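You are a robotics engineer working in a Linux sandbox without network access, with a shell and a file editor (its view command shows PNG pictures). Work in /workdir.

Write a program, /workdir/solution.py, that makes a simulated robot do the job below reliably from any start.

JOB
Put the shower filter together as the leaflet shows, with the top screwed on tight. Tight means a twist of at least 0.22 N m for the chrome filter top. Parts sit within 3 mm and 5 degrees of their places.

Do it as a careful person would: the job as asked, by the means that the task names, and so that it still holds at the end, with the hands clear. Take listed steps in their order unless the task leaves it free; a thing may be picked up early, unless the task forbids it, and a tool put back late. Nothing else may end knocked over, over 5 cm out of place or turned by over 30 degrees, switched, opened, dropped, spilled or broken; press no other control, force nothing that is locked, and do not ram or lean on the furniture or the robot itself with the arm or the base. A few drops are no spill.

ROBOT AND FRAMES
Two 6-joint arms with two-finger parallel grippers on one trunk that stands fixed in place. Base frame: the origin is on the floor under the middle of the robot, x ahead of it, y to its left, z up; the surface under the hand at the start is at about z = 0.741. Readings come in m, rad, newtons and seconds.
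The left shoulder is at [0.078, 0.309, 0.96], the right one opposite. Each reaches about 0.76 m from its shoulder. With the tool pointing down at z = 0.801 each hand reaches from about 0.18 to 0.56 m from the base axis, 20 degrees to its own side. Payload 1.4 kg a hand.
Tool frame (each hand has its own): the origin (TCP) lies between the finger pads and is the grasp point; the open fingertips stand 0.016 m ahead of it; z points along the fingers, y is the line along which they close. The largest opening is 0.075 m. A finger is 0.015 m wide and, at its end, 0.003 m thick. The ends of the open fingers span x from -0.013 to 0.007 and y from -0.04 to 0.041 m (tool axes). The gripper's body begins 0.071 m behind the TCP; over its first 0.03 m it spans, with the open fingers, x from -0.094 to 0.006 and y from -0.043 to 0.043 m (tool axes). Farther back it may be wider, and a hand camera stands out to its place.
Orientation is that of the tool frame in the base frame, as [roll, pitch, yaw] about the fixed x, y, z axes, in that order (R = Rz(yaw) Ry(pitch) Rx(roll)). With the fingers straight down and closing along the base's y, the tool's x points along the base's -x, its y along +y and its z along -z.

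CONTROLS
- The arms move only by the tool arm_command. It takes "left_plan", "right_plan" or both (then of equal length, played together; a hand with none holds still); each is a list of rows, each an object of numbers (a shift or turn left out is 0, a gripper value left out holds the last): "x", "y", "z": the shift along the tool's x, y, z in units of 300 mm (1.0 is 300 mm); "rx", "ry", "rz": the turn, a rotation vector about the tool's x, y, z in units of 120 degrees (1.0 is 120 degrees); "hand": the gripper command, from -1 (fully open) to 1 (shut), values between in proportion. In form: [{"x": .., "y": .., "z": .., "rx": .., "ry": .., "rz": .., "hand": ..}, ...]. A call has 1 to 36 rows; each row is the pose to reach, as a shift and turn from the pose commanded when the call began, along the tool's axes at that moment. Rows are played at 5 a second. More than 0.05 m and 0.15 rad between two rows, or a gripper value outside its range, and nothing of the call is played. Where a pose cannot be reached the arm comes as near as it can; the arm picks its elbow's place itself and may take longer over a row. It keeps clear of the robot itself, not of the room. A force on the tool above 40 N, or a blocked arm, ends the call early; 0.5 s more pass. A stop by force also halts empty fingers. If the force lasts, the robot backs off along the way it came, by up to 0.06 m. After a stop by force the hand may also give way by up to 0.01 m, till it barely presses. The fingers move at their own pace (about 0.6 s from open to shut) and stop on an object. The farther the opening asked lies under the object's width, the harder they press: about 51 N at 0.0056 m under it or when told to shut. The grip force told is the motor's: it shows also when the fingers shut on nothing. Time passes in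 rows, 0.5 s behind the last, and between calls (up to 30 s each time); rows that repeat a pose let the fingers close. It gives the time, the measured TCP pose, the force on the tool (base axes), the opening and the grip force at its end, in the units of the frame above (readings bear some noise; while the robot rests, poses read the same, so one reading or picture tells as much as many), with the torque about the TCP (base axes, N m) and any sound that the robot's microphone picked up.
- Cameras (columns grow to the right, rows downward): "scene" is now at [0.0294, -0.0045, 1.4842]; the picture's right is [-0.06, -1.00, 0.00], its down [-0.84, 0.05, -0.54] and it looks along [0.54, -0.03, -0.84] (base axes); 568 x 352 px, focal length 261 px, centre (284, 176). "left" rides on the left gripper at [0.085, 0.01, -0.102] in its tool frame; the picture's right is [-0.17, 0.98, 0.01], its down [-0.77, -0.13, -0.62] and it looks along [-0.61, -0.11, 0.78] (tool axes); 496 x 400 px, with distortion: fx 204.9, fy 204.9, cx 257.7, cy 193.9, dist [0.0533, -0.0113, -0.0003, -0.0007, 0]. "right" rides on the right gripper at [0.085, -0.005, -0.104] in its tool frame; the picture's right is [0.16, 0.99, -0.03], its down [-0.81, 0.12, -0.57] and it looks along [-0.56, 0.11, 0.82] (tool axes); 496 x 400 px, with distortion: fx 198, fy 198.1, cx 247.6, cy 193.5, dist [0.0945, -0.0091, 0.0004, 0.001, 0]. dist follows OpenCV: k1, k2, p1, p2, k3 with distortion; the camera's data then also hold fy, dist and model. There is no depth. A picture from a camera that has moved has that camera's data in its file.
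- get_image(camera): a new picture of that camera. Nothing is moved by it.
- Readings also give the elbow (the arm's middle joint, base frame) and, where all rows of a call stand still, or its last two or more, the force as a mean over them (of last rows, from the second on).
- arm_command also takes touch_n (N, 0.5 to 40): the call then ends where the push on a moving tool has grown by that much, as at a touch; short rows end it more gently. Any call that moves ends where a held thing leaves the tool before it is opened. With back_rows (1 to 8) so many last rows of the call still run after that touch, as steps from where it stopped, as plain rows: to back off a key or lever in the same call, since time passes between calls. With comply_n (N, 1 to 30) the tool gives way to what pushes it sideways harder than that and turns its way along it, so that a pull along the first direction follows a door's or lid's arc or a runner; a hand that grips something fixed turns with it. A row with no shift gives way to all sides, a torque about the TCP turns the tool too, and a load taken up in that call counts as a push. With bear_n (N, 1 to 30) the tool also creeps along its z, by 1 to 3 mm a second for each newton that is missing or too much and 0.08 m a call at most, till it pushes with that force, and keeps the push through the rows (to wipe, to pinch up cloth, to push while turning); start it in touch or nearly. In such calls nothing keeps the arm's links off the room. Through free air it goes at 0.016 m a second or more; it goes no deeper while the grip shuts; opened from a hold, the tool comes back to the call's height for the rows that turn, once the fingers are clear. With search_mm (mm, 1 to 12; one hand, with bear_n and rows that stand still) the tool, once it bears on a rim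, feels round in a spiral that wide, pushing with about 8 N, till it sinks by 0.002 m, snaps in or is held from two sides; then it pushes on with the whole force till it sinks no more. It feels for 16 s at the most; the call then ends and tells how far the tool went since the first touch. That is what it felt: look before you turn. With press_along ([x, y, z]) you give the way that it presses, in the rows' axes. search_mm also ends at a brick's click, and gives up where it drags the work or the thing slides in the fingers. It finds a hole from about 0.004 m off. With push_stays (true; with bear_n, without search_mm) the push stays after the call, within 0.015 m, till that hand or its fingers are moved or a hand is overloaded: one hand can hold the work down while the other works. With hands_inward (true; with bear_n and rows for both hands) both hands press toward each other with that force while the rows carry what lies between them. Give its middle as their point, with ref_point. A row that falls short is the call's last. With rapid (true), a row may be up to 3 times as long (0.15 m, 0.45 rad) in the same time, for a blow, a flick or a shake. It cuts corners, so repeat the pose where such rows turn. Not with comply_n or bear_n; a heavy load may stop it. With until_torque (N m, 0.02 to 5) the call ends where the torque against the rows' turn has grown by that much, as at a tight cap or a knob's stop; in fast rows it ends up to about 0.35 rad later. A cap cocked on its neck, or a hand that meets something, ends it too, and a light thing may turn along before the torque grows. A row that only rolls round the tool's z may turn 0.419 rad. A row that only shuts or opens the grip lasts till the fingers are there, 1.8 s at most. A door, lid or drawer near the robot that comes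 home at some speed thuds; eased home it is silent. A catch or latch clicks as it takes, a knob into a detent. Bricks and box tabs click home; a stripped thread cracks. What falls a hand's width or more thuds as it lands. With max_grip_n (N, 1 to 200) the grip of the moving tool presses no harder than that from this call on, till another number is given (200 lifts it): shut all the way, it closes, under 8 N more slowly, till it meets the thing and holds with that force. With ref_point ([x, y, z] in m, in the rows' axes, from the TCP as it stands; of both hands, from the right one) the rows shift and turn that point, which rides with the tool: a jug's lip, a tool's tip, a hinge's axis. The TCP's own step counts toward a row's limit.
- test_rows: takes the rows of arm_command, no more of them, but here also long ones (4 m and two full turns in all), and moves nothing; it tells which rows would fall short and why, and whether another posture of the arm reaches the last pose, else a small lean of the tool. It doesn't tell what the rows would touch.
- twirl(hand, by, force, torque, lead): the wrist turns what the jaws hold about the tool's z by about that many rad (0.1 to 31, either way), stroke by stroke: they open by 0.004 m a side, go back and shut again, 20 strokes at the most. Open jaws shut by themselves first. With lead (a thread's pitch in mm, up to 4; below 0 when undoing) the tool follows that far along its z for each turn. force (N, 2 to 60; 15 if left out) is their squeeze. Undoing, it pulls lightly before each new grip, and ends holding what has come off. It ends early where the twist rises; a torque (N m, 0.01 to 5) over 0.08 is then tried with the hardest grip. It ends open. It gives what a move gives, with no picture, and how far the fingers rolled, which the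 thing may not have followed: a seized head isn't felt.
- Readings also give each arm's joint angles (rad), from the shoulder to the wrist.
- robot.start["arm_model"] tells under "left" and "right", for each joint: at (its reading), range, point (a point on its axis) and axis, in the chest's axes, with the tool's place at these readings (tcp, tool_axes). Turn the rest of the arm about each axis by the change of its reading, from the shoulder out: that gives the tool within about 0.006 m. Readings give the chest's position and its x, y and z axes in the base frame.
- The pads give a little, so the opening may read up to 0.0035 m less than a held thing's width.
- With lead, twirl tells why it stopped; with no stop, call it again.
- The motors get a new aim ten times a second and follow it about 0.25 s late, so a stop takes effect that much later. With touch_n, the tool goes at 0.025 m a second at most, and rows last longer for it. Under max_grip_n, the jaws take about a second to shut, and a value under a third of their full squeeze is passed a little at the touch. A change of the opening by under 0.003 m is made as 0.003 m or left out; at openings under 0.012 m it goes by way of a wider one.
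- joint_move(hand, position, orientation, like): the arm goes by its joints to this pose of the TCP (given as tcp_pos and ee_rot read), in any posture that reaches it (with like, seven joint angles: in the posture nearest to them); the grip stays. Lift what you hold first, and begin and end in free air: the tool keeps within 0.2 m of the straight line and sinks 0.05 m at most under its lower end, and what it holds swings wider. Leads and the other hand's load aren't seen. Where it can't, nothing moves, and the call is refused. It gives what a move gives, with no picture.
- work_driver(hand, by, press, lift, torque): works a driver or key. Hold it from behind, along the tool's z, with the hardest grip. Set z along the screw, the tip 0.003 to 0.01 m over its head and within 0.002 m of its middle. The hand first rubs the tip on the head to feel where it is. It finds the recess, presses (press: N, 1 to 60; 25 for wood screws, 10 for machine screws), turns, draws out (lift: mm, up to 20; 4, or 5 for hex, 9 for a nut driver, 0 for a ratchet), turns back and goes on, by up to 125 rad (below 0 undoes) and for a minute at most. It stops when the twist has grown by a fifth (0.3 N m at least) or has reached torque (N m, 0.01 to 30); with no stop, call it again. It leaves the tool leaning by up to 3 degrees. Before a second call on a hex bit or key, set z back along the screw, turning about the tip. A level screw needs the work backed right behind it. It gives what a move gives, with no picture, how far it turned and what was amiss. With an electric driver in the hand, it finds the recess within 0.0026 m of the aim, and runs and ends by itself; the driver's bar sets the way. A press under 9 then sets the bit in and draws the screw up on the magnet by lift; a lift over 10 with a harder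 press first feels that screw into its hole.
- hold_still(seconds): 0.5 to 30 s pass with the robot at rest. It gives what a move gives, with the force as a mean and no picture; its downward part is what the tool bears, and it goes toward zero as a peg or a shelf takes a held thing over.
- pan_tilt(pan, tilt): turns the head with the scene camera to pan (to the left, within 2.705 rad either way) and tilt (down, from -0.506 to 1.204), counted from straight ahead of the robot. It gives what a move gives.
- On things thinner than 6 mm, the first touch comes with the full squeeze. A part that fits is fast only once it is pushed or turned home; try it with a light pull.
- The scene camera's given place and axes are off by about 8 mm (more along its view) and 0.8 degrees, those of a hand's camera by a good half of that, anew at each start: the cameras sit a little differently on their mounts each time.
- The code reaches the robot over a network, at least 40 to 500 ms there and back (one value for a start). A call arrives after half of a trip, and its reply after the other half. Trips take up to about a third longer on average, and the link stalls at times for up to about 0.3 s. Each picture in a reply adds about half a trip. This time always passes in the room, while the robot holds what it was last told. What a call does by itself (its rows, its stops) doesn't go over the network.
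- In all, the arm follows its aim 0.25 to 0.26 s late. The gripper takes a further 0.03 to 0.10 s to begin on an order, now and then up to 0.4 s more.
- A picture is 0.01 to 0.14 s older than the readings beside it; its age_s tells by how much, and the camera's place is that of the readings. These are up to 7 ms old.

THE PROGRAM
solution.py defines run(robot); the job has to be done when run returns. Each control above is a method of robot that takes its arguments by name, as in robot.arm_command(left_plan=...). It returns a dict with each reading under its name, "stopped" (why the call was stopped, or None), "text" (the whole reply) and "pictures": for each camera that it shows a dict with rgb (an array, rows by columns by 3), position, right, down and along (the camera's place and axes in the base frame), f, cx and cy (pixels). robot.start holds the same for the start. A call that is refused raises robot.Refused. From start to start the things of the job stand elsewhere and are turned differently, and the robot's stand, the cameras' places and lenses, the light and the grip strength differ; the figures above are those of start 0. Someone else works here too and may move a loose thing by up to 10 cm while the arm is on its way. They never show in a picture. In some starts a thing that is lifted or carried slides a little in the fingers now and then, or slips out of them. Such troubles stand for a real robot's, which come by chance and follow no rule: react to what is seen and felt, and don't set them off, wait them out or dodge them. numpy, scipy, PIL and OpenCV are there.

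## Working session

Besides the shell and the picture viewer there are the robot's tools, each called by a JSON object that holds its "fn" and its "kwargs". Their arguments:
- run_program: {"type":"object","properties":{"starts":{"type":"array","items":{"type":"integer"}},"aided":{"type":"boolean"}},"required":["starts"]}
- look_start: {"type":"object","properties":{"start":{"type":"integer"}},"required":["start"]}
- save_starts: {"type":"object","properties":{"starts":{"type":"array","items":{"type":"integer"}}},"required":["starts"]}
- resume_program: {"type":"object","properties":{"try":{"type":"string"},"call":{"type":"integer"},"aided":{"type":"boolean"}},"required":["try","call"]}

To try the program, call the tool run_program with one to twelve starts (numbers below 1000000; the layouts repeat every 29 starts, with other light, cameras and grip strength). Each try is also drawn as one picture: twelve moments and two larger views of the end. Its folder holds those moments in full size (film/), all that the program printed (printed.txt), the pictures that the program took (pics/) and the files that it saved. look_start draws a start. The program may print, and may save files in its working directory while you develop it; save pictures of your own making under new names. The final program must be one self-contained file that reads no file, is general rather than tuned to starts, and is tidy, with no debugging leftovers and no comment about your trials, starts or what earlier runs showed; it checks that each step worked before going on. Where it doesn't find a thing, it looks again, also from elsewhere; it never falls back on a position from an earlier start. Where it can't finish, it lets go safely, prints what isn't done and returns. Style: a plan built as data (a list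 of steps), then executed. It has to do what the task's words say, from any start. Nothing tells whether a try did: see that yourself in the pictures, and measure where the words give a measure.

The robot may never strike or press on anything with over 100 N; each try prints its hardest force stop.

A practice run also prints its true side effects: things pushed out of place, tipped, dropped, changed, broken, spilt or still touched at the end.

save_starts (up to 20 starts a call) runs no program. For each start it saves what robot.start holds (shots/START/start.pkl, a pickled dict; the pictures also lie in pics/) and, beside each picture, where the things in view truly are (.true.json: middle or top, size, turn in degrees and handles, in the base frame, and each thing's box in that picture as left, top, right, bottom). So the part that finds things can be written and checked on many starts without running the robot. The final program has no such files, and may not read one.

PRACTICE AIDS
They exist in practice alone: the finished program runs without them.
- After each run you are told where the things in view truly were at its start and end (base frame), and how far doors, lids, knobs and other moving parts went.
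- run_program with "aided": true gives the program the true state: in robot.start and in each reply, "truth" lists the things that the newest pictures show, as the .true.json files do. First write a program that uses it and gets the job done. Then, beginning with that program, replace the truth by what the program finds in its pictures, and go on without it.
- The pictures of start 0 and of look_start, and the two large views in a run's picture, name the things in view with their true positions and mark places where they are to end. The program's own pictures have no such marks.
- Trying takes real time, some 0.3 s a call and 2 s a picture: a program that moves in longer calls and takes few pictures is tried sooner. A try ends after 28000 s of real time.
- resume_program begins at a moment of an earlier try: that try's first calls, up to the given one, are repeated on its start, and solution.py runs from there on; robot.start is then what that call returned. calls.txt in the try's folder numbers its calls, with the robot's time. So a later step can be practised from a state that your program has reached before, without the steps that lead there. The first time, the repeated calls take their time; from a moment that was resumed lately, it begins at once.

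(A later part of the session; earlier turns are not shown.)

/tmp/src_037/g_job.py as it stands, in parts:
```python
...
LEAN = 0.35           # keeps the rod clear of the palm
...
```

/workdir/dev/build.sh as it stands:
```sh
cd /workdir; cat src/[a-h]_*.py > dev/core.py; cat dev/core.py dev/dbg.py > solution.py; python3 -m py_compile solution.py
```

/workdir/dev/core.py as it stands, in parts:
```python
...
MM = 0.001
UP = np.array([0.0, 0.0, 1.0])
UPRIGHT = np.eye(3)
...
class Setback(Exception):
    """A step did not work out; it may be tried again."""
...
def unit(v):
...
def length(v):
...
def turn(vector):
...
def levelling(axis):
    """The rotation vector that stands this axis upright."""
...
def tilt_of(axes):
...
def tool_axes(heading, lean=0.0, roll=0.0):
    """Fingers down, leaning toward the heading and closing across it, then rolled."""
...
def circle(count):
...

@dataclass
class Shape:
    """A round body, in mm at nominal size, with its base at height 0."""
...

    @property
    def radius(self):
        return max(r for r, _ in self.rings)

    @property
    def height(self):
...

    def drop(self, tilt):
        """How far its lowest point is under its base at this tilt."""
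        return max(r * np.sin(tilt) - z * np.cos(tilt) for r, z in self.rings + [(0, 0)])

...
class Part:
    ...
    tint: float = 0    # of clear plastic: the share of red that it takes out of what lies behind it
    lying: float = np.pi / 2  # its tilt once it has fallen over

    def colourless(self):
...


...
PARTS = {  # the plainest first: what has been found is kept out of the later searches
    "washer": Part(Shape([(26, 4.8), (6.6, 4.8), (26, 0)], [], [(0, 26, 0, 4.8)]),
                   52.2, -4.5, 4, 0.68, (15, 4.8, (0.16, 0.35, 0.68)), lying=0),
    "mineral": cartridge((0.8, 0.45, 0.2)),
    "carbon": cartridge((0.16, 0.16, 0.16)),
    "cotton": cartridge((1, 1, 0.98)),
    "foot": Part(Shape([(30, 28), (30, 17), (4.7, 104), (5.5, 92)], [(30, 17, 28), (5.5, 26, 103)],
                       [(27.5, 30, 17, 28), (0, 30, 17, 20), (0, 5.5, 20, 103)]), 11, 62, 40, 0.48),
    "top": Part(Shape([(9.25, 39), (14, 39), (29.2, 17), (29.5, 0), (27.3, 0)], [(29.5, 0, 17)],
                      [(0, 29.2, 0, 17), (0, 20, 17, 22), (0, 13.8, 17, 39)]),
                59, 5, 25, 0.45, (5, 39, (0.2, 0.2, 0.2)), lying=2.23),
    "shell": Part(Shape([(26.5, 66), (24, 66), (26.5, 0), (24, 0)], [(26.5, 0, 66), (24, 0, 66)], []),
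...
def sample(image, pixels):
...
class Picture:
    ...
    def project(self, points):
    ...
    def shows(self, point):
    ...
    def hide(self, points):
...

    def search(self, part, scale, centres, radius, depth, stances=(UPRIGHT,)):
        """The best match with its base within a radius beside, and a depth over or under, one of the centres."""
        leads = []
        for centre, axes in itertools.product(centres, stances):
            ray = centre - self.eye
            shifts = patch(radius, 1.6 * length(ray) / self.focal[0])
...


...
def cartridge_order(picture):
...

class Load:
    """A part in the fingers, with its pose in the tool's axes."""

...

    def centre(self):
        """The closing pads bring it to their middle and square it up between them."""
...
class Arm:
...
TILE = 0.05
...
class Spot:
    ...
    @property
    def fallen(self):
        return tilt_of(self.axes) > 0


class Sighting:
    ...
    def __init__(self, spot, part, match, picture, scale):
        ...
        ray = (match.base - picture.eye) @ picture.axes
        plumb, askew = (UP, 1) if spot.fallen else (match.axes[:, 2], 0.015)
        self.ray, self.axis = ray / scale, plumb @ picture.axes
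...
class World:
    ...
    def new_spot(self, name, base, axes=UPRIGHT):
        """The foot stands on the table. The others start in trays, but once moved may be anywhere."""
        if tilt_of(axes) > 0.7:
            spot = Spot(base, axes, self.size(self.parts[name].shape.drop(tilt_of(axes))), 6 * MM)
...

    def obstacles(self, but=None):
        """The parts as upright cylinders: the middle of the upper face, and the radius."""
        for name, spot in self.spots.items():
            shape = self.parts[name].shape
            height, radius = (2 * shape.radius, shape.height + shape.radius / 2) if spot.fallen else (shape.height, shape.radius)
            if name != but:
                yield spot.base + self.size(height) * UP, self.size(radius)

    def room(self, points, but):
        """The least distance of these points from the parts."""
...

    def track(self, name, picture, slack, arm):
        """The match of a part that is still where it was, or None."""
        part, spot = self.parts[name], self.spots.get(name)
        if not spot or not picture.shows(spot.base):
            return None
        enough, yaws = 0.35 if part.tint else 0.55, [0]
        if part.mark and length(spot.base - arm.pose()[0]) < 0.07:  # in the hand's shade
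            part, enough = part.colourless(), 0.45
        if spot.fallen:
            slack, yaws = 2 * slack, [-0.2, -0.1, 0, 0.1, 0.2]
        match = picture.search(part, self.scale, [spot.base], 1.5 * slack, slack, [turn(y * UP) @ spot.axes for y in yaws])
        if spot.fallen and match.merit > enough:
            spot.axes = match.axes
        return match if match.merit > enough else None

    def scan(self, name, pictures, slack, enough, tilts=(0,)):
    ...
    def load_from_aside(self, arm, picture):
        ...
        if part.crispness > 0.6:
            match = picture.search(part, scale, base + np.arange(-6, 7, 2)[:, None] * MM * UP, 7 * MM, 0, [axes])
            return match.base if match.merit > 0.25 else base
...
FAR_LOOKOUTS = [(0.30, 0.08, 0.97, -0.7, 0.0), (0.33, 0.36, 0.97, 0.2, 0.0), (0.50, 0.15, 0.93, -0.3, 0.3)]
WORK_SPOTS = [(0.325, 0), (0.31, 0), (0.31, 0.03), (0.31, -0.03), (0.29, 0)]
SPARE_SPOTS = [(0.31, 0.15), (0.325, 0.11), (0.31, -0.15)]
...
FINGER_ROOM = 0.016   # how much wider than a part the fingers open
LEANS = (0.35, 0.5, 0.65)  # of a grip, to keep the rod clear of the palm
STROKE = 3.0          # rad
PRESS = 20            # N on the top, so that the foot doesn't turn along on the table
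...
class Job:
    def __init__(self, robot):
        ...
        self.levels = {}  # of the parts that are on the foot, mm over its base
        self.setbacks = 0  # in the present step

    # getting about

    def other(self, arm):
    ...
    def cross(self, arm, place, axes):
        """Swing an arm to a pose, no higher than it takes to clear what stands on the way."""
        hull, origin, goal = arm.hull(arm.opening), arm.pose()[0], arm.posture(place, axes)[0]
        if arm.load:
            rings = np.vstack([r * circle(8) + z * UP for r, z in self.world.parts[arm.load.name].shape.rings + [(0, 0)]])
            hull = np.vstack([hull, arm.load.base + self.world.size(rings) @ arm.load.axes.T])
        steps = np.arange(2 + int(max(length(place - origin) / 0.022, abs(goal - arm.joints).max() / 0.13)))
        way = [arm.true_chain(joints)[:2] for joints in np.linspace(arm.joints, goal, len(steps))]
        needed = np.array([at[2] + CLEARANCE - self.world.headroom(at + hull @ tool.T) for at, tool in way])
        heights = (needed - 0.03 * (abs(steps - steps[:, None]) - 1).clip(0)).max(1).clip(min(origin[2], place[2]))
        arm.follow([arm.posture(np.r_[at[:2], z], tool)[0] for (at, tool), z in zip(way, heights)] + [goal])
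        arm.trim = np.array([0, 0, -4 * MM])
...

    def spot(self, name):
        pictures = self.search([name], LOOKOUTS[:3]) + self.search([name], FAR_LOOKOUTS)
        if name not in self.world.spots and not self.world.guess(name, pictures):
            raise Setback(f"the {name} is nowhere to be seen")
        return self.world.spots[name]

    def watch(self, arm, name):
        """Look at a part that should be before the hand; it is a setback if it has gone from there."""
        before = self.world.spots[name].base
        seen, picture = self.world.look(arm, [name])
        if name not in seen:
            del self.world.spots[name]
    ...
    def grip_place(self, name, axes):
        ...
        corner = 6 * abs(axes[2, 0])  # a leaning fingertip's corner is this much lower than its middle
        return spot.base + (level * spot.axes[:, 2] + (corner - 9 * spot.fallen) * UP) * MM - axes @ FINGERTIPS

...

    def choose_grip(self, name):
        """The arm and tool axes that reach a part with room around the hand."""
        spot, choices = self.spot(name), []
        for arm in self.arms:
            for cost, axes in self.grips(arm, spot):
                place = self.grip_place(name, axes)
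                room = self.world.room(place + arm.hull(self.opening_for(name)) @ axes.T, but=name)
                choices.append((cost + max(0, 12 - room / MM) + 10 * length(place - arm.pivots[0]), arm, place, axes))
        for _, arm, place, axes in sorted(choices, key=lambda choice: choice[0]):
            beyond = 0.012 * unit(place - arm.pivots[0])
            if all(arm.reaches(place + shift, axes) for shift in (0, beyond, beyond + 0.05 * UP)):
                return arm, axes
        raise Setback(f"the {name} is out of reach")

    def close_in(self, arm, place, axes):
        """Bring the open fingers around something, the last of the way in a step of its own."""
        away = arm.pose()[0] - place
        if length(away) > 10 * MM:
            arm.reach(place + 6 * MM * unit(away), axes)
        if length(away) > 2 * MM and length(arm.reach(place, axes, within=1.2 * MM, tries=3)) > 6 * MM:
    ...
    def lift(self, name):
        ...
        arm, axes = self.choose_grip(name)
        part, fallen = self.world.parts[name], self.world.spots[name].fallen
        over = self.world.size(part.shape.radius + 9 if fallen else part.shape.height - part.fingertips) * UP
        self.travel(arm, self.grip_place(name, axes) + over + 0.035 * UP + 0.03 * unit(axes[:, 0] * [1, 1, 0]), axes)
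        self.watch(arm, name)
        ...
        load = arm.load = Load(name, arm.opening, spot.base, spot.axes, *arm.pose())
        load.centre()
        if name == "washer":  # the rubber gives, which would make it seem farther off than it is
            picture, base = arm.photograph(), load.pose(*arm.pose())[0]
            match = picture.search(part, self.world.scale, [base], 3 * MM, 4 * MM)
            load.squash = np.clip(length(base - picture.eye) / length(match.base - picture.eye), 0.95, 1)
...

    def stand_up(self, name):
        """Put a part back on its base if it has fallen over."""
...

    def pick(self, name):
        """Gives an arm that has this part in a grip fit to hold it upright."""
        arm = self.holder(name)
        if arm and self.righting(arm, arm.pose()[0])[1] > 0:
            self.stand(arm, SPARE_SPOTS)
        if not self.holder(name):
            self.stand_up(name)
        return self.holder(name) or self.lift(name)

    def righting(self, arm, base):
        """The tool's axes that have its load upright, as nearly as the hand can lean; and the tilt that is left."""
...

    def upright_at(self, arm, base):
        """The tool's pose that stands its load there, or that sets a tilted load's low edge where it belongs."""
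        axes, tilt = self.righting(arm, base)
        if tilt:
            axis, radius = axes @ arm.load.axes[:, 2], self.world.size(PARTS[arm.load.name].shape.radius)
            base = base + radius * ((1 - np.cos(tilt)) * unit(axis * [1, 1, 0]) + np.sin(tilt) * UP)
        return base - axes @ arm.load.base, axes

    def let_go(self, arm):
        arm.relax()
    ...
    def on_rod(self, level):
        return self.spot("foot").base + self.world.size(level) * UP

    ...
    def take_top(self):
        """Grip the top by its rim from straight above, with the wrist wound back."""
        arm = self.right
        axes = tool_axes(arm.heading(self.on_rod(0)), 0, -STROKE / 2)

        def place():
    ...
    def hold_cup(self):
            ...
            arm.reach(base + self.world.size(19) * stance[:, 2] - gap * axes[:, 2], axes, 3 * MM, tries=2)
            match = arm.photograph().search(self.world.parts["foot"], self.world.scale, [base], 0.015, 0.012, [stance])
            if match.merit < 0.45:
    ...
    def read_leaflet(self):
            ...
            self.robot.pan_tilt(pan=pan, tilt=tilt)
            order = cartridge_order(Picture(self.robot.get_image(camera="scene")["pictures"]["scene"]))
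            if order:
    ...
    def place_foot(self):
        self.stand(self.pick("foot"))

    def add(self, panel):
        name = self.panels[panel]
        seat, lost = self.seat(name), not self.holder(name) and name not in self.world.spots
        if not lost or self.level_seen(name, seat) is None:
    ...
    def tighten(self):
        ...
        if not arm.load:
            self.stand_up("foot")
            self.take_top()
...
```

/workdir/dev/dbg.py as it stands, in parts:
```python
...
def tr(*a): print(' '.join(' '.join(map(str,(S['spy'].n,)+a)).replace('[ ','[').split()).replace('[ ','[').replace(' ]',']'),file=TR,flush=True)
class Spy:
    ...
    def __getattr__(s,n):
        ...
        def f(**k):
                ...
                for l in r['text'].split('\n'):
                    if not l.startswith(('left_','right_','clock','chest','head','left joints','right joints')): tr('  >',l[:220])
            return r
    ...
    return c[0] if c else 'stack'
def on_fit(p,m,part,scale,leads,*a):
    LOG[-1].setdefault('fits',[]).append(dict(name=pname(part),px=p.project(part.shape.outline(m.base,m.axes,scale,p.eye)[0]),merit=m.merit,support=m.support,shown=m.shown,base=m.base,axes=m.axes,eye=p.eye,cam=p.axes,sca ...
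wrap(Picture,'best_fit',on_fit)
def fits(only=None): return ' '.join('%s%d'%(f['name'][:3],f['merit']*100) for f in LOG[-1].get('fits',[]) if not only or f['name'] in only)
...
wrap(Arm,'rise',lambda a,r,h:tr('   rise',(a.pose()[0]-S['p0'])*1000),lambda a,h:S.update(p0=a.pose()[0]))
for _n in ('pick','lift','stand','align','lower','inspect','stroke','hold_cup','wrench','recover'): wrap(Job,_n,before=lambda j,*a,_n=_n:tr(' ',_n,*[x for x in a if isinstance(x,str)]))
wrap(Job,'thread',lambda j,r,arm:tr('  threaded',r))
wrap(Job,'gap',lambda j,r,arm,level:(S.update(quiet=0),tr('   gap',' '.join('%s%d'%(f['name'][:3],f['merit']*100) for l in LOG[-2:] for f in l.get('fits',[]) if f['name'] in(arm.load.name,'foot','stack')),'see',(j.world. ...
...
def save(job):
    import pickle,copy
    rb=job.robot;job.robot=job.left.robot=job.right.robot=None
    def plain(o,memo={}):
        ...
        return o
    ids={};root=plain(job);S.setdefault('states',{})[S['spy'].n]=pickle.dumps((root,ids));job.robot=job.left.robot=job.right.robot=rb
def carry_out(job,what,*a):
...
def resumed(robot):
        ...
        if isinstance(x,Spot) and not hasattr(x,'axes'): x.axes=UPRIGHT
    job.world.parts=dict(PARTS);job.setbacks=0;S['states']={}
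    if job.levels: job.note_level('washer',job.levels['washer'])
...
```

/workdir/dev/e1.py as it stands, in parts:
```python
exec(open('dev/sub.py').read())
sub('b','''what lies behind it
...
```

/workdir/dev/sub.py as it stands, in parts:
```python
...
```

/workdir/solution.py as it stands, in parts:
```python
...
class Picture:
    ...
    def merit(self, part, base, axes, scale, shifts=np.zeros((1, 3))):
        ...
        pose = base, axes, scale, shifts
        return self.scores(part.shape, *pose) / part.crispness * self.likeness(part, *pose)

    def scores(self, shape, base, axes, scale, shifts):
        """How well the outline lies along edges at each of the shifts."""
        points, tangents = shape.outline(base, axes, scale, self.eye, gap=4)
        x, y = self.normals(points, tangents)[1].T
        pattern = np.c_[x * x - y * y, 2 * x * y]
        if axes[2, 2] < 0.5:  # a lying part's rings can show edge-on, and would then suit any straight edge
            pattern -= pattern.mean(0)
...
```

View /workdir/view/a.png

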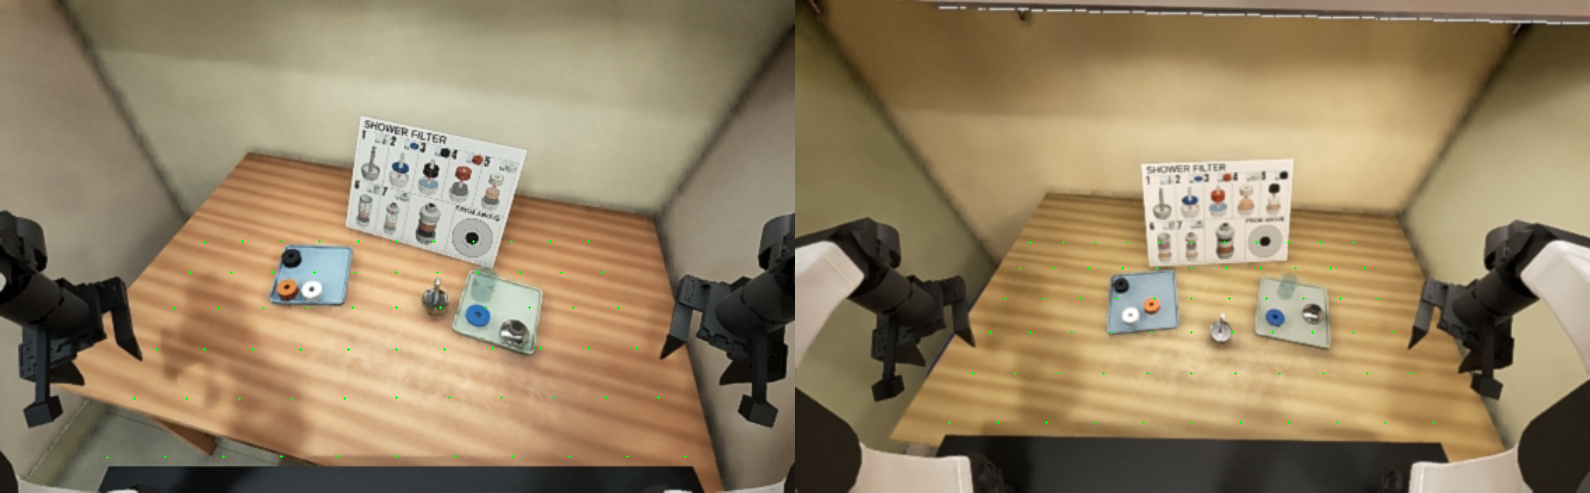

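```bash
cd /workdir && cat > /tmp/e5.py <<'E'
exec(open('dev/sub.py').read())
sub('b','''    lying: float = np.pi / 2  # its tilt once it has fallen over
''','''    reversible: bool = True  # the same with either end up
''',', lying=0),','),',', lying=2.23),',', reversible=False),','11, 62, 40, 0.48),','11, 62, 40, 0.48, reversible=False),',
'''(29.5, 0), (27.3, 0)], [(29.5, 0, 17)],
                      [(0, 29.2, 0, 17),''','''(29.5, 0), (27.3, 0), (5.5, 5.5)], [(29.5, 0, 17)],
                      [(27.6, 29.2, 0, 17), (0, 29.2, 5.5, 17),''')
sub('e','''    def centre(self):''','''    @property
    def lean(self):
        return lean_around(self.axes[:, 2])

    def centre(self):''','''class Load:''','''def lean_around(axis):
    """How the tool leans when this line, given in its axes, is upright."""
    return np.arctan2(-axis[0], -axis[2])


class Load:''')
sub('c','''    def search(self, part, scale, centres, radius, depth, stances=(UPRIGHT,)):
        """The best match with its base within a radius beside, and a depth over or under, one of the centres."""
        leads = []
        for centre, axes in itertools.product(centres, stances):
''','''    def search(self, part, scale, poses, radius, depth):
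        """The best match within a radius beside, and a depth over or under, one of some poses (base, axes)."""
        leads = []
        for centre, axes in poses:
''')
sub('f','''    def fallen(self):
        return tilt_of(self.axes) > 0
''','''    def tilt(self):
        return tilt_of(self.axes)
''','(UP, 1) if spot.fallen else','(UP, 1) if spot.tilt else','if tilt_of(axes) > 0.7:','if tilt_of(axes) > 0.11:',
'''picture.search(part, scale, base + np.arange(-6, 7, 2)[:, None] * MM * UP, 7 * MM, 0, [axes])''','''picture.search(part, scale, [(base + z * MM * UP, axes) for z in range(-6, 7, 2)], 7 * MM, 0)''')
setdef('f','obstacles','''
    def obstacles(self, but=None):
        """The parts as upright cylinders around them: the middle of the upper face, and the radius."""
        for name, spot in self.spots.items():
            if name != but:
                points = spot.base + self.size(self.parts[name].shape.hull) @ spot.axes.T
                middle = points[:, :2].mean(0)
                yield np.r_[middle, points[:, 2].max()], length(points[:, :2] - middle).max()
''')
sub('b','''    def drop(self, tilt):''','''    @property
    def hull(self):
        return np.vstack([r * circle(8) + z * UP for r, z in self.rings + [(0, 0)]])

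    def drop(self, tilt):''','''        return max(r * np.sin(tilt) - z * np.cos(tilt) for r, z in self.rings + [(0, 0)])''','''        return (self.hull @ [np.sin(tilt), 0, -np.cos(tilt)]).max()''')
setdef('f','track','''
    def track(self, name, picture, slack, arm):
        """The match of a part that is still where it was, or None."""
        part, spot = self.parts[name], self.spots.get(name)
        if not spot or not picture.shows(spot.base):
            return None
        enough = 0.35 if part.tint else 0.55
        if spot.tilt or part.mark and length(spot.base - arm.pose()[0]) < 0.07:  # in its own shade or the hand's
            part, enough = part.colourless(), 0.45
        poses = [(spot.base, turn(yaw * UP) @ spot.axes) for yaw in ((-0.1, 0, 0.1) if spot.tilt else (0,))]
        match = picture.search(part, self.scale, poses, 1.5 * slack, slack)
        if spot.tilt and match.merit > enough:
            spot.axes = match.axes
        return match if match.merit > enough else None
''')
setdef('f','scan','''
    def resting(self, name, match, slack):
        """Whether a match has the part on the table or a tray, and not inside another part."""
        shape = self.parts[name].shape
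        height = match.base[2] - self.size(shape.drop(tilt_of(match.axes))) - self.table
        return abs(height - TRAY_FLOOR) < 0.012 + slack and self.room(match.base[None], name) > self.size(shape.radius) / 3

    def scan(self, name, pictures, slack, enough):
        """Seek a standing part all over the table and note where it is; gives its match, or None."""
        best, tiles = None, TILES + (self.table + TRAY_FLOOR) * UP
        for picture in pictures:
            poses = [(tile, UPRIGHT) for tile in tiles if picture.shows(tile) and unit(picture.eye - tile)[2] > 0.4]
            match = poses and picture.search(self.parts[name], self.scale, poses, TILE / 2, slack)
            if match and self.resting(name, match, slack + SLACK):
                merit = match.merit * (1 if match.shown > 0.75 and tilt_of(match.axes) < 0.1 + 2 * slack else 0.7)
                if merit > enough:
                    best, enough = match, merit
        if best:
            self.new_spot(name, best.base)
        return best
''')
setdef('f','guess','''
    def changes(self, before, after):
        """The few places on the table where two pictures from the head differ most."""
        change = np.log((after.image + 20) / (before.image + 20))
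        change = length(cv2.GaussianBlur(change, (0, 0), 1.2) - cv2.GaussianBlur(change, (0, 0), 30))
        places = np.array([(x, y, self.table + 0.025) for x in np.arange(0.2, 0.72, 0.01) for y in np.arange(-0.48, 0.48, 0.01)])
        strength = sample(cv2.GaussianBlur(change, (0, 0), 5), after.project(places))
        for _ in range(3):
            place = places[strength.argmax()]
            strength[length(places - place) < 0.06] = 0
            yield place

    def identify(self, name, place, pictures):
        """A part's likeliest pose near a place, however it lies: its mean merit in the pictures, and its best match."""
        part, leads, found = self.parts[name], [], []
        middle = self.size(np.average([z for _, z in part.shape.rings], weights=[r for r, _ in part.shape.rings]))
        for picture, tilt in itertools.product(pictures, np.pi / 18 * np.arange(10 if part.reversible else 19)):
            yaws = np.linspace(0, 2 * np.pi, 1 + int(36 * np.sin(tilt)), endpoint=False)
            stances = [turn(yaw * UP) @ turn([0, tilt, 0]) for yaw in yaws]
            height = self.table + self.size(part.shape.drop(tilt) + 3)
            poses = [(np.r_[place[:2] - middle * axes[:2, 2], height], axes) for axes in stances]
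            leads.append(picture.search(part, self.scale, poses, 0.035, 0))
        for lead in sorted(leads, key=lambda lead: -lead.merit * self.resting(name, lead, SLACK))[:12]:
            matches = [picture.search(part, self.scale, [(lead.base, lead.axes)], SLACK, SLACK) for picture in pictures]
            merits = [match.merit * self.resting(name, match, SLACK / 2) for match in matches]
            found.append((np.mean(merits), matches[np.argmax(merits)]))
        return max(found, key=lambda entry: entry[0], default=(0, None))
''')
sub('g','''            rings = np.vstack([r * circle(8) + z * UP for r, z in self.world.parts[arm.load.name].shape.rings + [(0, 0)]])
            hull = np.vstack([hull, arm.load.base + self.world.size(rings) @ arm.load.axes.T])
''','''            around = self.world.size(self.world.parts[arm.load.name].shape.hull)
            hull = np.vstack([hull, arm.load.base + around @ arm.load.axes.T])
''','''.max(1).clip(min(origin[2], place[2]))
''','''.max(1)
        heights = heights.clip(min(origin[2], place[2]) if arm.load else [max(at[2], place[2]) for at, _ in way])
''','"""Swing an arm to a pose, no higher than it takes to clear what stands on the way."""','"""Swing an arm to a pose, clear of what stands on the way; a load is carried low."""',
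'LEANS = (0.35, 0.5, 0.65)  # of a grip, to keep the rod clear of the palm\n','LEAN = 0.35           # of the fingers around a part: it keeps the rod clear of the palm\n',
'''        self.setbacks = 0  # in the present step
''','''        self.setbacks = 0  # in the present step
        self.before = None  # the table as the head saw it before this step
        self.last_touch = None  # where a part was last taken up or put down
''',
'self.world.scale, [base], 0.015, 0.012, [stance])','self.world.scale, [(base, stance)], 0.015, 0.012)',
'self.world.scale, [base], 3 * MM, 4 * MM)','self.world.scale, [(base, stance)], 3 * MM, 4 * MM)',
'picture, base = arm.photograph(), load.pose(*arm.pose())[0]','picture, (base, stance) = arm.photograph(), load.pose(*arm.pose())',
'(corner - 9 * spot.fallen)','(corner - 9 * min(1 - spot.axes[2, 2], 1))',
'''        part, fallen = self.world.parts[name], self.world.spots[name].fallen
        over = self.world.size(part.shape.radius + 9 if fallen else part.shape.height - part.fingertips) * UP
''','''        part, spot = self.world.parts[name], self.world.spots[name]
        top = spot.base[2] + self.world.size(part.shape.hull @ spot.axes[2]).max()
        over = (top - (self.grip_place(name, axes) + axes @ FINGERTIPS)[2] + 2 * MM) * UP
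''','''        load.centre()
''','''        load.centre()
        self.last_touch = spot.base
''',
'''        self.stand(self.pick("foot"))''','''        self.take_stock()
        self.stand(self.pick("foot"))''',
'''        name = self.panels[panel]
''','''        self.take_stock()
        name = self.panels[panel]
''',
'''        arm = self.right
        if not arm.load:
            self.stand_up("foot")''','''        self.take_stock()
        arm = self.right
        if not arm.load:
            self.stand_up_filter()''','self.stand_up("foot")','self.stand_up_filter()',
'''                self.stand(arm, SPARE_SPOTS)
            self.park(arm)''','''                self.put(arm, SPARE_SPOTS)
            self.park(arm)''')
setdef('g','search','''
    def glance(self, arm, place, axes, wanted=()):
        """Look from a pose; gives the picture with the known parts left out."""
        self.travel(arm, place, axes)
        picture = self.world.look(arm, wanted)[1]
        self.world.hide(PARTS, picture)
        return picture

    def search(self, names, lookouts, thorough=False):
        """Look for parts from one place after another, until they are found or, if thorough, from all."""
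        arms, pictures = sorted(self.arms, key=lambda arm: arm is not self.busy), []
        for arm, (x, y, z, heading, lean) in itertools.product(arms, lookouts):
            missing = [name for name in names if name not in self.world.spots]
            if missing or thorough:
                pose = np.array([x, arm.side * y, z]), tool_axes(arm.side * heading, lean)
                pictures.append(self.glance(arm, *pose, missing))
        return pictures

    def overview(self):
        for arm in self.arms:
            self.park(arm)
        return Picture(self.robot.get_image(camera="scene")["pictures"]["scene"])

    def take_stock(self):
        if not self.setbacks:
            self.before, self.last_touch = self.overview(), None

    def likely_places(self):
        """Where a part may be that went astray in this step."""
        if self.last_touch is not None:
            yield self.last_touch
        if self.before is not None:
            yield from self.world.changes(self.before, self.overview())

    def views_of(self, place):
        """Pictures of a place on the table from three sides."""
        arm = min(self.arms, key=lambda arm: length(place - arm.pivots[0]))
        stances = [tool_axes(arm.heading(place) + swing, lean) for swing, lean in CLOSE_VIEWS]
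        poses = [(np.r_[place[:2], self.world.table + 0.025] - axes @ [0.035, 0, 0.135], axes) for axes in stances]
        return [self.glance(arm, *pose) for pose in [pose for pose in poses if arm.reaches(*pose)][:3]]

    def trace(self, name):
        """Find a part that was dropped, moved or turned over."""
        enough, best = 0.4, None
        for place in self.likely_places():
            merit, match = self.world.identify(name, place, self.views_of(place))
            if merit > enough:
                enough, best = merit, match
            if merit > 0.75:
                break
        if best:
            self.world.new_spot(name, best.base, best.axes)
''')
setdef('g','spot','''
    def spot(self, name):
        """Where a part is; if that isn't known, it is sought."""
        spots = self.world.spots
        if name not in spots:
            self.trace(name)
        pictures = self.search([name], LOOKOUTS[:3]) + self.search([name], FAR_LOOKOUTS)
        if name not in spots and not self.world.scan(name, pictures, SLACK, 0.45):
            raise Setback(f"the {name} is nowhere to be seen")
        return spots[name]
''')
setdef('g','grips','')
setdef('g','choose_grip','''
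    def choose_grip(self, name):
        """The arm and tool axes that reach a part, square to it and with room around the hand."""
        spot, choices = self.spot(name), []
        favourite = 0.7 * np.sin(2 * self.setbacks)  # what failed isn't tried in the same way
        for arm, swing, lean in itertools.product(self.arms, np.arange(-1.8, 1.9, 0.2), GRIP_LEANS):
            axes = tool_axes(arm.heading(spot.base) + swing, lean)
            place, axis = self.grip_place(name, axes), spot.axes[:, 2] @ axes
            room = self.world.room(place + arm.hull(self.opening_for(name)) @ axes.T, but=name)
            excess = lean_around(axis) - LEAN
            cost = (max(0, 12 - room / MM) + 2 * abs(swing - favourite) + 60 * abs(axis[1])
                    + max(8 * excess, -30 * excess) + 10 * length(spot.base - arm.pivots[0]))
            choices.append((cost, arm, place, axes))
        for _, arm, place, axes in sorted(choices, key=lambda choice: choice[0]):
            beyond = 0.012 * unit(place - arm.pivots[0])
            if all(arm.reaches(place + shift, axes) for shift in (0, beyond, beyond + 0.05 * UP)):
                return arm, axes
        raise Setback(f"the {name} is out of reach")
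''')
setdef('g','stand_up','')
setdef('g','pick','''
    def pick(self, name):
        """Gives an arm that has this part in a grip fit to hold it upright; a fallen part is stood up first."""
        for _ in range(4):
            arm = self.holder(name) or self.lift(name)
            if 0.1 < arm.load.lean < 0.8:
                return arm
            self.put(arm, SPARE_SPOTS)
        raise Setback(f"the {name} won't stand")
''')
setdef('g','righting','')
setdef('g','upright_at','''
    def upright_at(self, arm, base):
        """The tool's pose that stands its load there, as nearly upright as the hand can lean."""
        axes = tool_axes(arm.heading(base), np.mean(MOST_LEAN))
        change = levelling(axes @ arm.load.axes[:, 2])
        tilt = max(length(change) - np.ptp(MOST_LEAN) / 2, 0)
        axes = turn(change - tilt * unit(change)) @ axes
        return base + self.world.size(self.world.parts[arm.load.name].shape.drop(tilt)) * UP - axes @ arm.load.base, axes
''')
setdef('g','stand','''
    def put(self, arm, places):
        """Put the load down on the first of some places that is free and in reach."""
        base = max((np.array([x, arm.side * y, self.world.table]) for x, y in places), key=lambda base: (
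            arm.reaches(*self.upright_at(arm, base)), min(self.world.room(base[None]), 0.06)))
        self.travel(arm, *self.upright_at(arm, base + 0.025 * UP))
        self.world.look(arm)
        arm.reach(*self.upright_at(arm, base + 0.01 * UP))
        arm.move(*self.upright_at(arm, base - 0.004 * UP), pace=0.003)
        self.let_go(arm)
        self.last_touch = base

    def stand(self, arm):
        """Put the foot where both hands reach it, and see that it stays."""
        self.put(arm, WORK_SPOTS)
        self.world.new_spot("foot", self.last_touch)
        self.inspect("foot")

    def stand_up_filter(self):
        if self.spot("foot").tilt:
            self.put(self.lift("foot"), WORK_SPOTS + SPARE_SPOTS)
            raise Setback("the filter had fallen over")
''')
sub('g','''WORK_SPOTS = [''','''CLOSE_VIEWS = [(-0.8, 0.35), (0, 0), (0.8, 0.35), (0, 0.55), (0.5, 0.55), (-0.5, 0.55), (0.8, 0), (-0.8, 0)]  # swing, lean
MOST_LEAN = (-0.55, 0.85)  # before the palm or the camera meets the table
GRIP_LEANS = (*MOST_LEAN, -0.3, 0, 0.2, 0.35, 0.5, 0.65)
WORK_SPOTS = [''','''        return self.spot("foot").base + self.world.size(level) * UP''','''        spot = self.spot("foot")
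        if spot.tilt:
            raise Setback("the foot doesn't stand")
        return spot.base + self.world.size(level) * UP''',
'order = cartridge_order(Picture(self.robot.get_image(camera="scene")["pictures"]["scene"]))','order = cartridge_order(self.overview())')
sub('f','def room(self, points, but):','def room(self, points, but=None):')
sub('b','self.rings + [(0, 0)]])','self.rings + [(FOOTING, 0)]])','@dataclass\nclass Shape','FOOTING = 22  # mm: no part stands on less than this radius\n\n\n@dataclass\nclass Shape')
sub('dev/dbg.py',"wrap(Job,'thread',","""def on_id(w,r,name,place,pics):
    T=S['spy'].T.get(name);m=r[1];tr('  ident',name,place[:2]*1000,len(pics),'m%d'%(r[0]*100),*([m.base*1000,'t%d'%np.degrees(tilt_of(m.axes))] if m else []),*(['T',np.array(T['centre'])*1000,'t%d'%T['tilt']] if T else []))
    S['off']=0;LOG[-1]['ident']=(name,place,[(p.eye,p.axes,p.white,np.packbits(p.clear>0)) for p in pics],w.table,w.scale,{k:(s.base,s.axes) for k,s in w.spots.items()},dict(S['job'].levels))
wrap(World,'identify',on_id,lambda *a:S.update(off=1))
wrap(Job,'thread',""","def on_fit(p,m,part,scale,leads,*a):\n","def on_fit(p,m,part,scale,leads,*a):\n    if S.get('off'): return\n",
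"job.setbacks=0;","job.setbacks=0;job.before=job.last_touch=None;","rb=job.robot;","rb=job.robot;bf=job.before;job.before=None;","job.right.robot=rb","job.right.robot=rb;job.before=bf","('pick','lift','stand',","('lift','put',",
"l.startswith(('left_',","l.startswith(('stops so','left_',")
open('dev/sab.py','w').write('''

# development only: drop parts, then have the program get them back
def lay(job,name):
    rng=S.setdefault('rng',np.random.default_rng(int(abs(job.robot.start['left_tcp_pos'][0])*1e5)))
    job.take_stock();S['home']=job.spot(name).base.copy();arm=job.pick(name)
    while True:
        base=np.array([rng.uniform(.36,.48),arm.side*rng.uniform(0,.3),job.world.table])
        if job.world.room(base[None],name)>0.06: break
    place,axes=job.upright_at(arm,base+0.045*UP)
    job.travel(arm,place,axes@turn([0,rng.uniform(0,.7)*(name in('mineral','top','shell')),0]));arm.open();tr('LAID',name,base*1000)
def fetch(job,name):
    arm=job.pick(name);tr('FETCHED',name)
    if name=='foot': job.stand(arm)
    elif name=='washer': job.setbacks=1;job.add(2)
    else:
        job.travel(arm,*job.upright_at(arm,S['home']+0.02*UP));arm.reach(*job.upright_at(arm,S['home']));job.let_go(arm);job.world.new_spot(name,S['home'])
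PLAN=PLAN[:3]+[(f.__name__+' '+n,f,n) for n in ('foot','washer','shell','mineral','top') for f in (lay,fetch)];TRIES=3
def _run(robot):
    job=Job(robot)
    for step in PLAN:
        if not carry_out(job,*step):
            with suppress(Setback): job.busy.open()
''')
E
python3 /tmp/e5.py; sh dev/build.sh; python3 -m pyflakes dev/core.py 2>&1 | head; grep -n "fallen\|\.search(" dev/core.py | cut -c1-170; cat dev/sab.py >> solution.py; python3 -m py_compile solution.py
export OMP_NUM_THREADS=1 OPENBLAS_NUM_THREADS=1; cat > /tmp/t8.py <<'E'
exec(open('dev/core.py').read());exec(open('dev/off.py').read())
L,rb=load('runs/041_start18/log.pkl');A={h:Arm(rb,h) for h in('left','right')};w=World(tuple(A.values()));w.table=.739
for h in A: shot(A[h],[l for l in L if l['cam']==h][0])
def P(n):
    l=min(L,key=lambda l:abs(l['n']-n));p=shot(A[l['cam']],l);F=l['fits'];p.eye,p.axes,w.scale=F[0]['eye'],F[0]['cam'],F[0]['scale'];return p
for name,pl,ns in(('foot',[.35,.086,0],[n for n in range(45,68,2) if P(n).shows(np.array([.35,.086,.76])) and length(P(n).eye-[.35,.086,.76])<.33][:3]),('top',[.515,.073,0],[513,533]),('shell',[.395,-.086,0],[405,433])):
    t=time.time();m,x=w.identify(name,np.array(pl),[P(n) for n in ns]);print(name,ns,m,x.base,x.axes[:,2],time.time()-t)
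job=object.__new__(Job);job.arms=tuple(A.values());job.world=w;job.setbacks=0;w.new_spot('shell',x.base,x.axes)
for n in('top','foot','mineral'): w.new_spot(n,np.array([.6,.2,.745]))
t=time.time();a,ax=job.choose_grip('shell');print(a.hand,ax,x.axes[:,2]@ax,lean_around(x.axes[:,2]@ax),time.time()-t,lean_around(UP@tool_axes(1,.35)))
E
python3 /tmp/t8.py
```

```text
python3.13: No module named pyflakes
796:        match = picture.search(part, self.scale, poses, 1.5 * slack, slack)
812:            match = poses and picture.search(self.parts[name], self.scale, poses, TILE / 2, slack)
841:            leads.append(picture.search(part, self.scale, poses, 0.035, 0))
843:            matches = [picture.search(part, self.scale, [(lead.base, lead.axes)], SLACK, SLACK) for picture in pictures]
883:            match = picture.search(part, scale, [(base + z * MM * UP, axes) for z in range(-6, 7, 2)], 7 * MM, 0)
1067:        pictures = self.search([name], LOOKOUTS[:3]) + self.search([name], FAR_LOOKOUTS)
1152:            match = picture.search(part, self.world.scale, [(base, stance)], 3 * MM, 4 * MM)
1159:        """Gives an arm that has this part in a grip fit to hold it upright; a fallen part is stood up first."""
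1199:            raise Setback("the filter had fallen over")
1345:            match = arm.photograph().search(self.world.parts["foot"], self.world.scale, [(base, stance)], 0.015, 0.012)
1390:        self.search(PARTS, LOOKOUTS, thorough=True)
foot [47] 0.7117814424549581 [0.361 0.09  0.737] [-0.051 -0.164  0.985] 6.36113166809082
top [513, 533] 0.7595824386103547 [0.491 0.044 0.762] [ 0.625 -0.047  0.779] 12.487352848052979
shell [405, 433] 1.0955713744692126 [ 0.406 -0.06   0.77 ] [-0.478 -0.878 -0.017] 16.48180627822876Traceback (most recent call last):
  File "/tmp/t8.py", line 10, in <module>
    t=time.time();a,ax=job.choose_grip('shell');print(a.hand,ax,x.axes[:,2]@ax,lean_around(x.axes[:,2]@ax),time.time()-t,lean_around(UP@tool_axes(1,.35)))
                       ~~~~~~~~~~~~~~~^^^^^^^^^
  File "<string>", line 1102, in choose_grip
  File "<string>", line 1067, in spot
  File "<string>", line 1019, in search
  File "<string>", line 1019, in <lambda>
AttributeError: 'Job' object has no attribute 'busy'
```

```bash
cd /workdir && export OMP_NUM_THREADS=1 OPENBLAS_NUM_THREADS=1; python3 - <<'E'
s=open('/tmp/t8.py').read();s=s[:s.index('for name,pl')].replace("exec(open('dev/core.py').read())","exec(open('dev/core.py').read().replace('        return max(found','        globals().update(FOUND=found,LEADS=leads)\\n        return max(found'))")
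open('/tmp/t9.py','w').write(s+'''
ims=[]
for name,pl,ns in(('foot',[.35,.086,0],[47,405]),('top',[.515,.073,0],[513,533])):
    print([l for l in L if l['n']==ns[0]][0]['T'][name]);ps=[P(n) for n in ns];m,x=w.identify(name,np.array(pl),ps)
    print(' '.join('%d:t%d'%(m*100,tilt_of(x.axes)*57.3) for m,x in FOUND));print(' '.join('%d:t%d%s'%(x.merit*100,tilt_of(x.axes)*57.3,'' if w.resting(name,x,SLACK) else '!') for x in LEADS))
    for p in ps:
        y=LEADS[18] if name=='top' else LEADS[7];im=draw(p,[(PARTS[name].shape,x.base,x.axes,w.scale,(0,255,0)),(PARTS[name].shape,y.base,y.axes,w.scale,(255,0,0))],3);c=np.array(im.shape[1::-1])-3*p.project(x.base)
        ims.append(cv2.getRectSubPix(im,(390,390),tuple(c.tolist())))
cv2.imwrite('view/a.png',np.hstack(ims))
''')
E
python3 /tmp/t9.py
```

```text
{'name': 'chrome filter foot', 'centre': [0.35, 0.086, 0.781], 'size': [0.062, 0.062, 0.107], 'yaw': -168.0, 'tilt': 65, 'foot_top_z': [0.721, 0.842]}
64:t61 45:t9 42:t41 73:t67 6:t159 59:t60 52:t53 0:t107 42:t18 11:t26 40:t123 33:t151
16:t0 71:t9 58:t18 58:t26 51:t41 55:t49 62:t60 68:t68 48:t78 46:t92 41:t99 60:t107 60:t123! 54:t129 53:t139 57:t153 63:t161 53:t169 35:t178 23:t0 35:t9 36:t21 46:t33 68:t41 62:t52 73:t61 55:t66 45:t78 33:t92 39:t103 42:t112 36:t120 58:t126 42:t139 40:t148 37:t160 25:t172 27:t178
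{'name': 'chrome filter top', 'centre': [0.445, 0.047, 0.757], 'size': [0.061, 0.061, 0.038], 'yaw': 23.0, 'tilt': 180, 'foot_top_z': [0.738, 0.776]}
65:t51 53:t57 75:t38 39:t39 73:t30 75:t29 0:t166 27:t87 34:t160 22:t121 0:t130 27:t100
2:t2 3:t8 2:t17 64:t29 84:t39 47:t47 38:t59 31:t68 41:t81 41:t89 42:t103 42:t118 38:t119 34:t130 31:t138 27:t144 24:t158 30:t167 28:t179 4:t4 5:t10 10:t21 70:t30 71:t39 127:t51 99:t58 49:t70 49:t82 54:t88 49:t101 47:t114 50:t122 50:t130 45:t135 47:t148 53:t161 56:t169 49:t177
```

View /workdir/view/a.png

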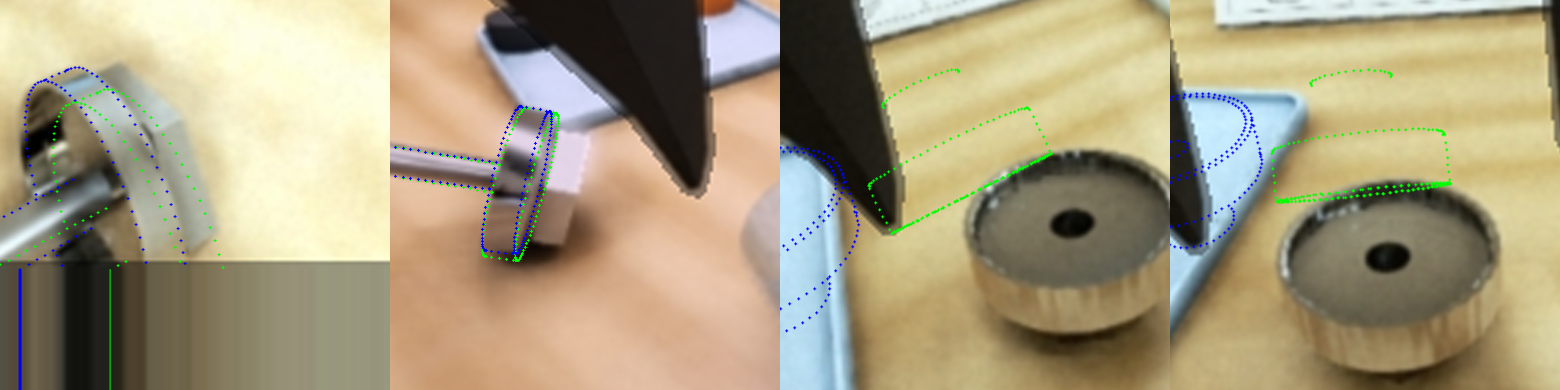

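```bash
cd /workdir && export OMP_NUM_THREADS=1 OPENBLAS_NUM_THREADS=1; python3 - <<'E'
exec(open('dev/sub.py').read())
sub('c','def scores(self, shape,','def scores(self, part,','tangents = shape.outline(base, axes, scale, self.eye, gap=4)','tangents = part.shape.outline(base, axes, scale, self.eye, gap=4)','self.scores(part.shape, *pose)','self.scores(part, *pose)',
"if axes[2, 2] < 0.5:  # a lying part's rings can show edge-on, and would then suit any straight edge","if part.tumbled:  # rings that show edge-on would else suit any straight edge")
sub('b','''    reversible: bool = True  # the same with either end up
''','''    reversible: bool = True  # the same with either end up
    tumbled: bool = False  # sought in any stance
''')
sub('f','part, leads, found = self.parts[name], [], []','part, leads, found = replace(self.parts[name], tumbled=True), [], []')
E
sh dev/build.sh; sed -i 's/\[.515,.073,0\],\[513,533\])/[.445,.047,0],[513,533]),("top",[.515,.073,0],[513,533])/' /tmp/t9.py; python3 /tmp/t9.py | grep -v name | cut -c1-150;sed -i 's/^job=object.__new__(Job);/job=object.__new__(Job);job.busy=None;/; s/^for name,pl,ns in(.*(.shell/for name,pl,ns in(("shell/; s/"shell.,\[.395,-.086,0\],\[405,433\]))/"shell",[.395,-.086,0],[405,433]),)/' /tmp/t8.py; python3 /tmp/t8.py;  cat dev/sab.py >> solution.py; python3 -m py_compile solution.py
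```

```text
64:t61 73:t67 6:t159 59:t60 0:t107 50:t53 30:t51 29:t9 40:t123 33:t151 34:t18 50:t66
13:t0 59:t9 55:t18 53:t26 48:t41 59:t51 62:t60 68:t68 48:t78 46:t92 41:t99 60:t107 60:t123! 54:t129 53:t139 57:t153 63:t161 53:t169 35:t178 23:t0 33:t
110:t179 107:t179 110:t179 110:t179 73:t124 66:t126 69:t105 71:t132 80:t170 65:t111 56:t77 65:t107
53:t3 60:t9 68:t18 63:t31 63:t39 63:t48 55:t58 71:t73 72:t81 68:t87 75:t103 75:t111 76:t121 76:t127 75:t136 72:t151 75:t159 110:t178 111:t179 56:t2 66
0:t166 27:t87 34:t160 22:t121 0:t130 32:t64 27:t100 38:t82 35:t70 0:t175 26:t147 25:t116
3:t2 6:t8 1:t17 29:t28 17:t40 24:t50 27:t59 31:t68 41:t81 41:t89 42:t103 42:t118 38:t119 34:t130 31:t138 27:t144 24:t158 30:t167 28:t179 3:t4 4:t8 9:t
shell [405, 433] 1.0955713744692126 [ 0.406 -0.06   0.77 ] [-0.478 -0.878 -0.017] 19.289483547210693
left [[ 0.412  0.907 -0.084]
 [ 0.889 -0.421 -0.18 ]
 [-0.199  0.    -0.98 ]] [-0.975 -0.064  0.215] 1.7876668700291958 0.2788655757904053 0.35
```

```bash
cd /workdir && export OMP_NUM_THREADS=1 OPENBLAS_NUM_THREADS=1; python3 - <<'E'
exec(open('dev/sub.py').read())
sub('g','''            excess = lean_around(axis) - LEAN
            cost = (max(0, 12 - room / MM) + 2 * abs(swing - favourite) + 60 * abs(axis[1])
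                    + max(8 * excess, -30 * excess) + 10 * length(spot.base - arm.pivots[0]))
''','''            cost = (max(0, 12 - room / MM) + 2 * abs(swing - favourite) + 10 * length(spot.base - arm.pivots[0])
                    + 60 * abs(axis[1]) + np.interp(lean_around(axis), *zip(*LEAN_COSTS)))
''','LEAN = 0.35           # of the fingers around a part: it keeps the rod clear of the palm\n','',
'WORK_SPOTS = [','LEAN_COSTS = [(-3.2, 140), (-0.55, 13), (0.05, 8), (0.35, 0), (0.85, 4), (3.2, 120)]  # once the part is upright\nWORK_SPOTS = [')
E
sh dev/build.sh; python3 /tmp/t8.py | tail -1;  cat dev/sab.py >> solution.py; python3 -m py_compile solution.py
```

```text
 [-0.751  0.    -0.66 ]] [ 0.671 -0.064 -0.739] -0.7376667658080954 0.22626471519470215 0.35
```

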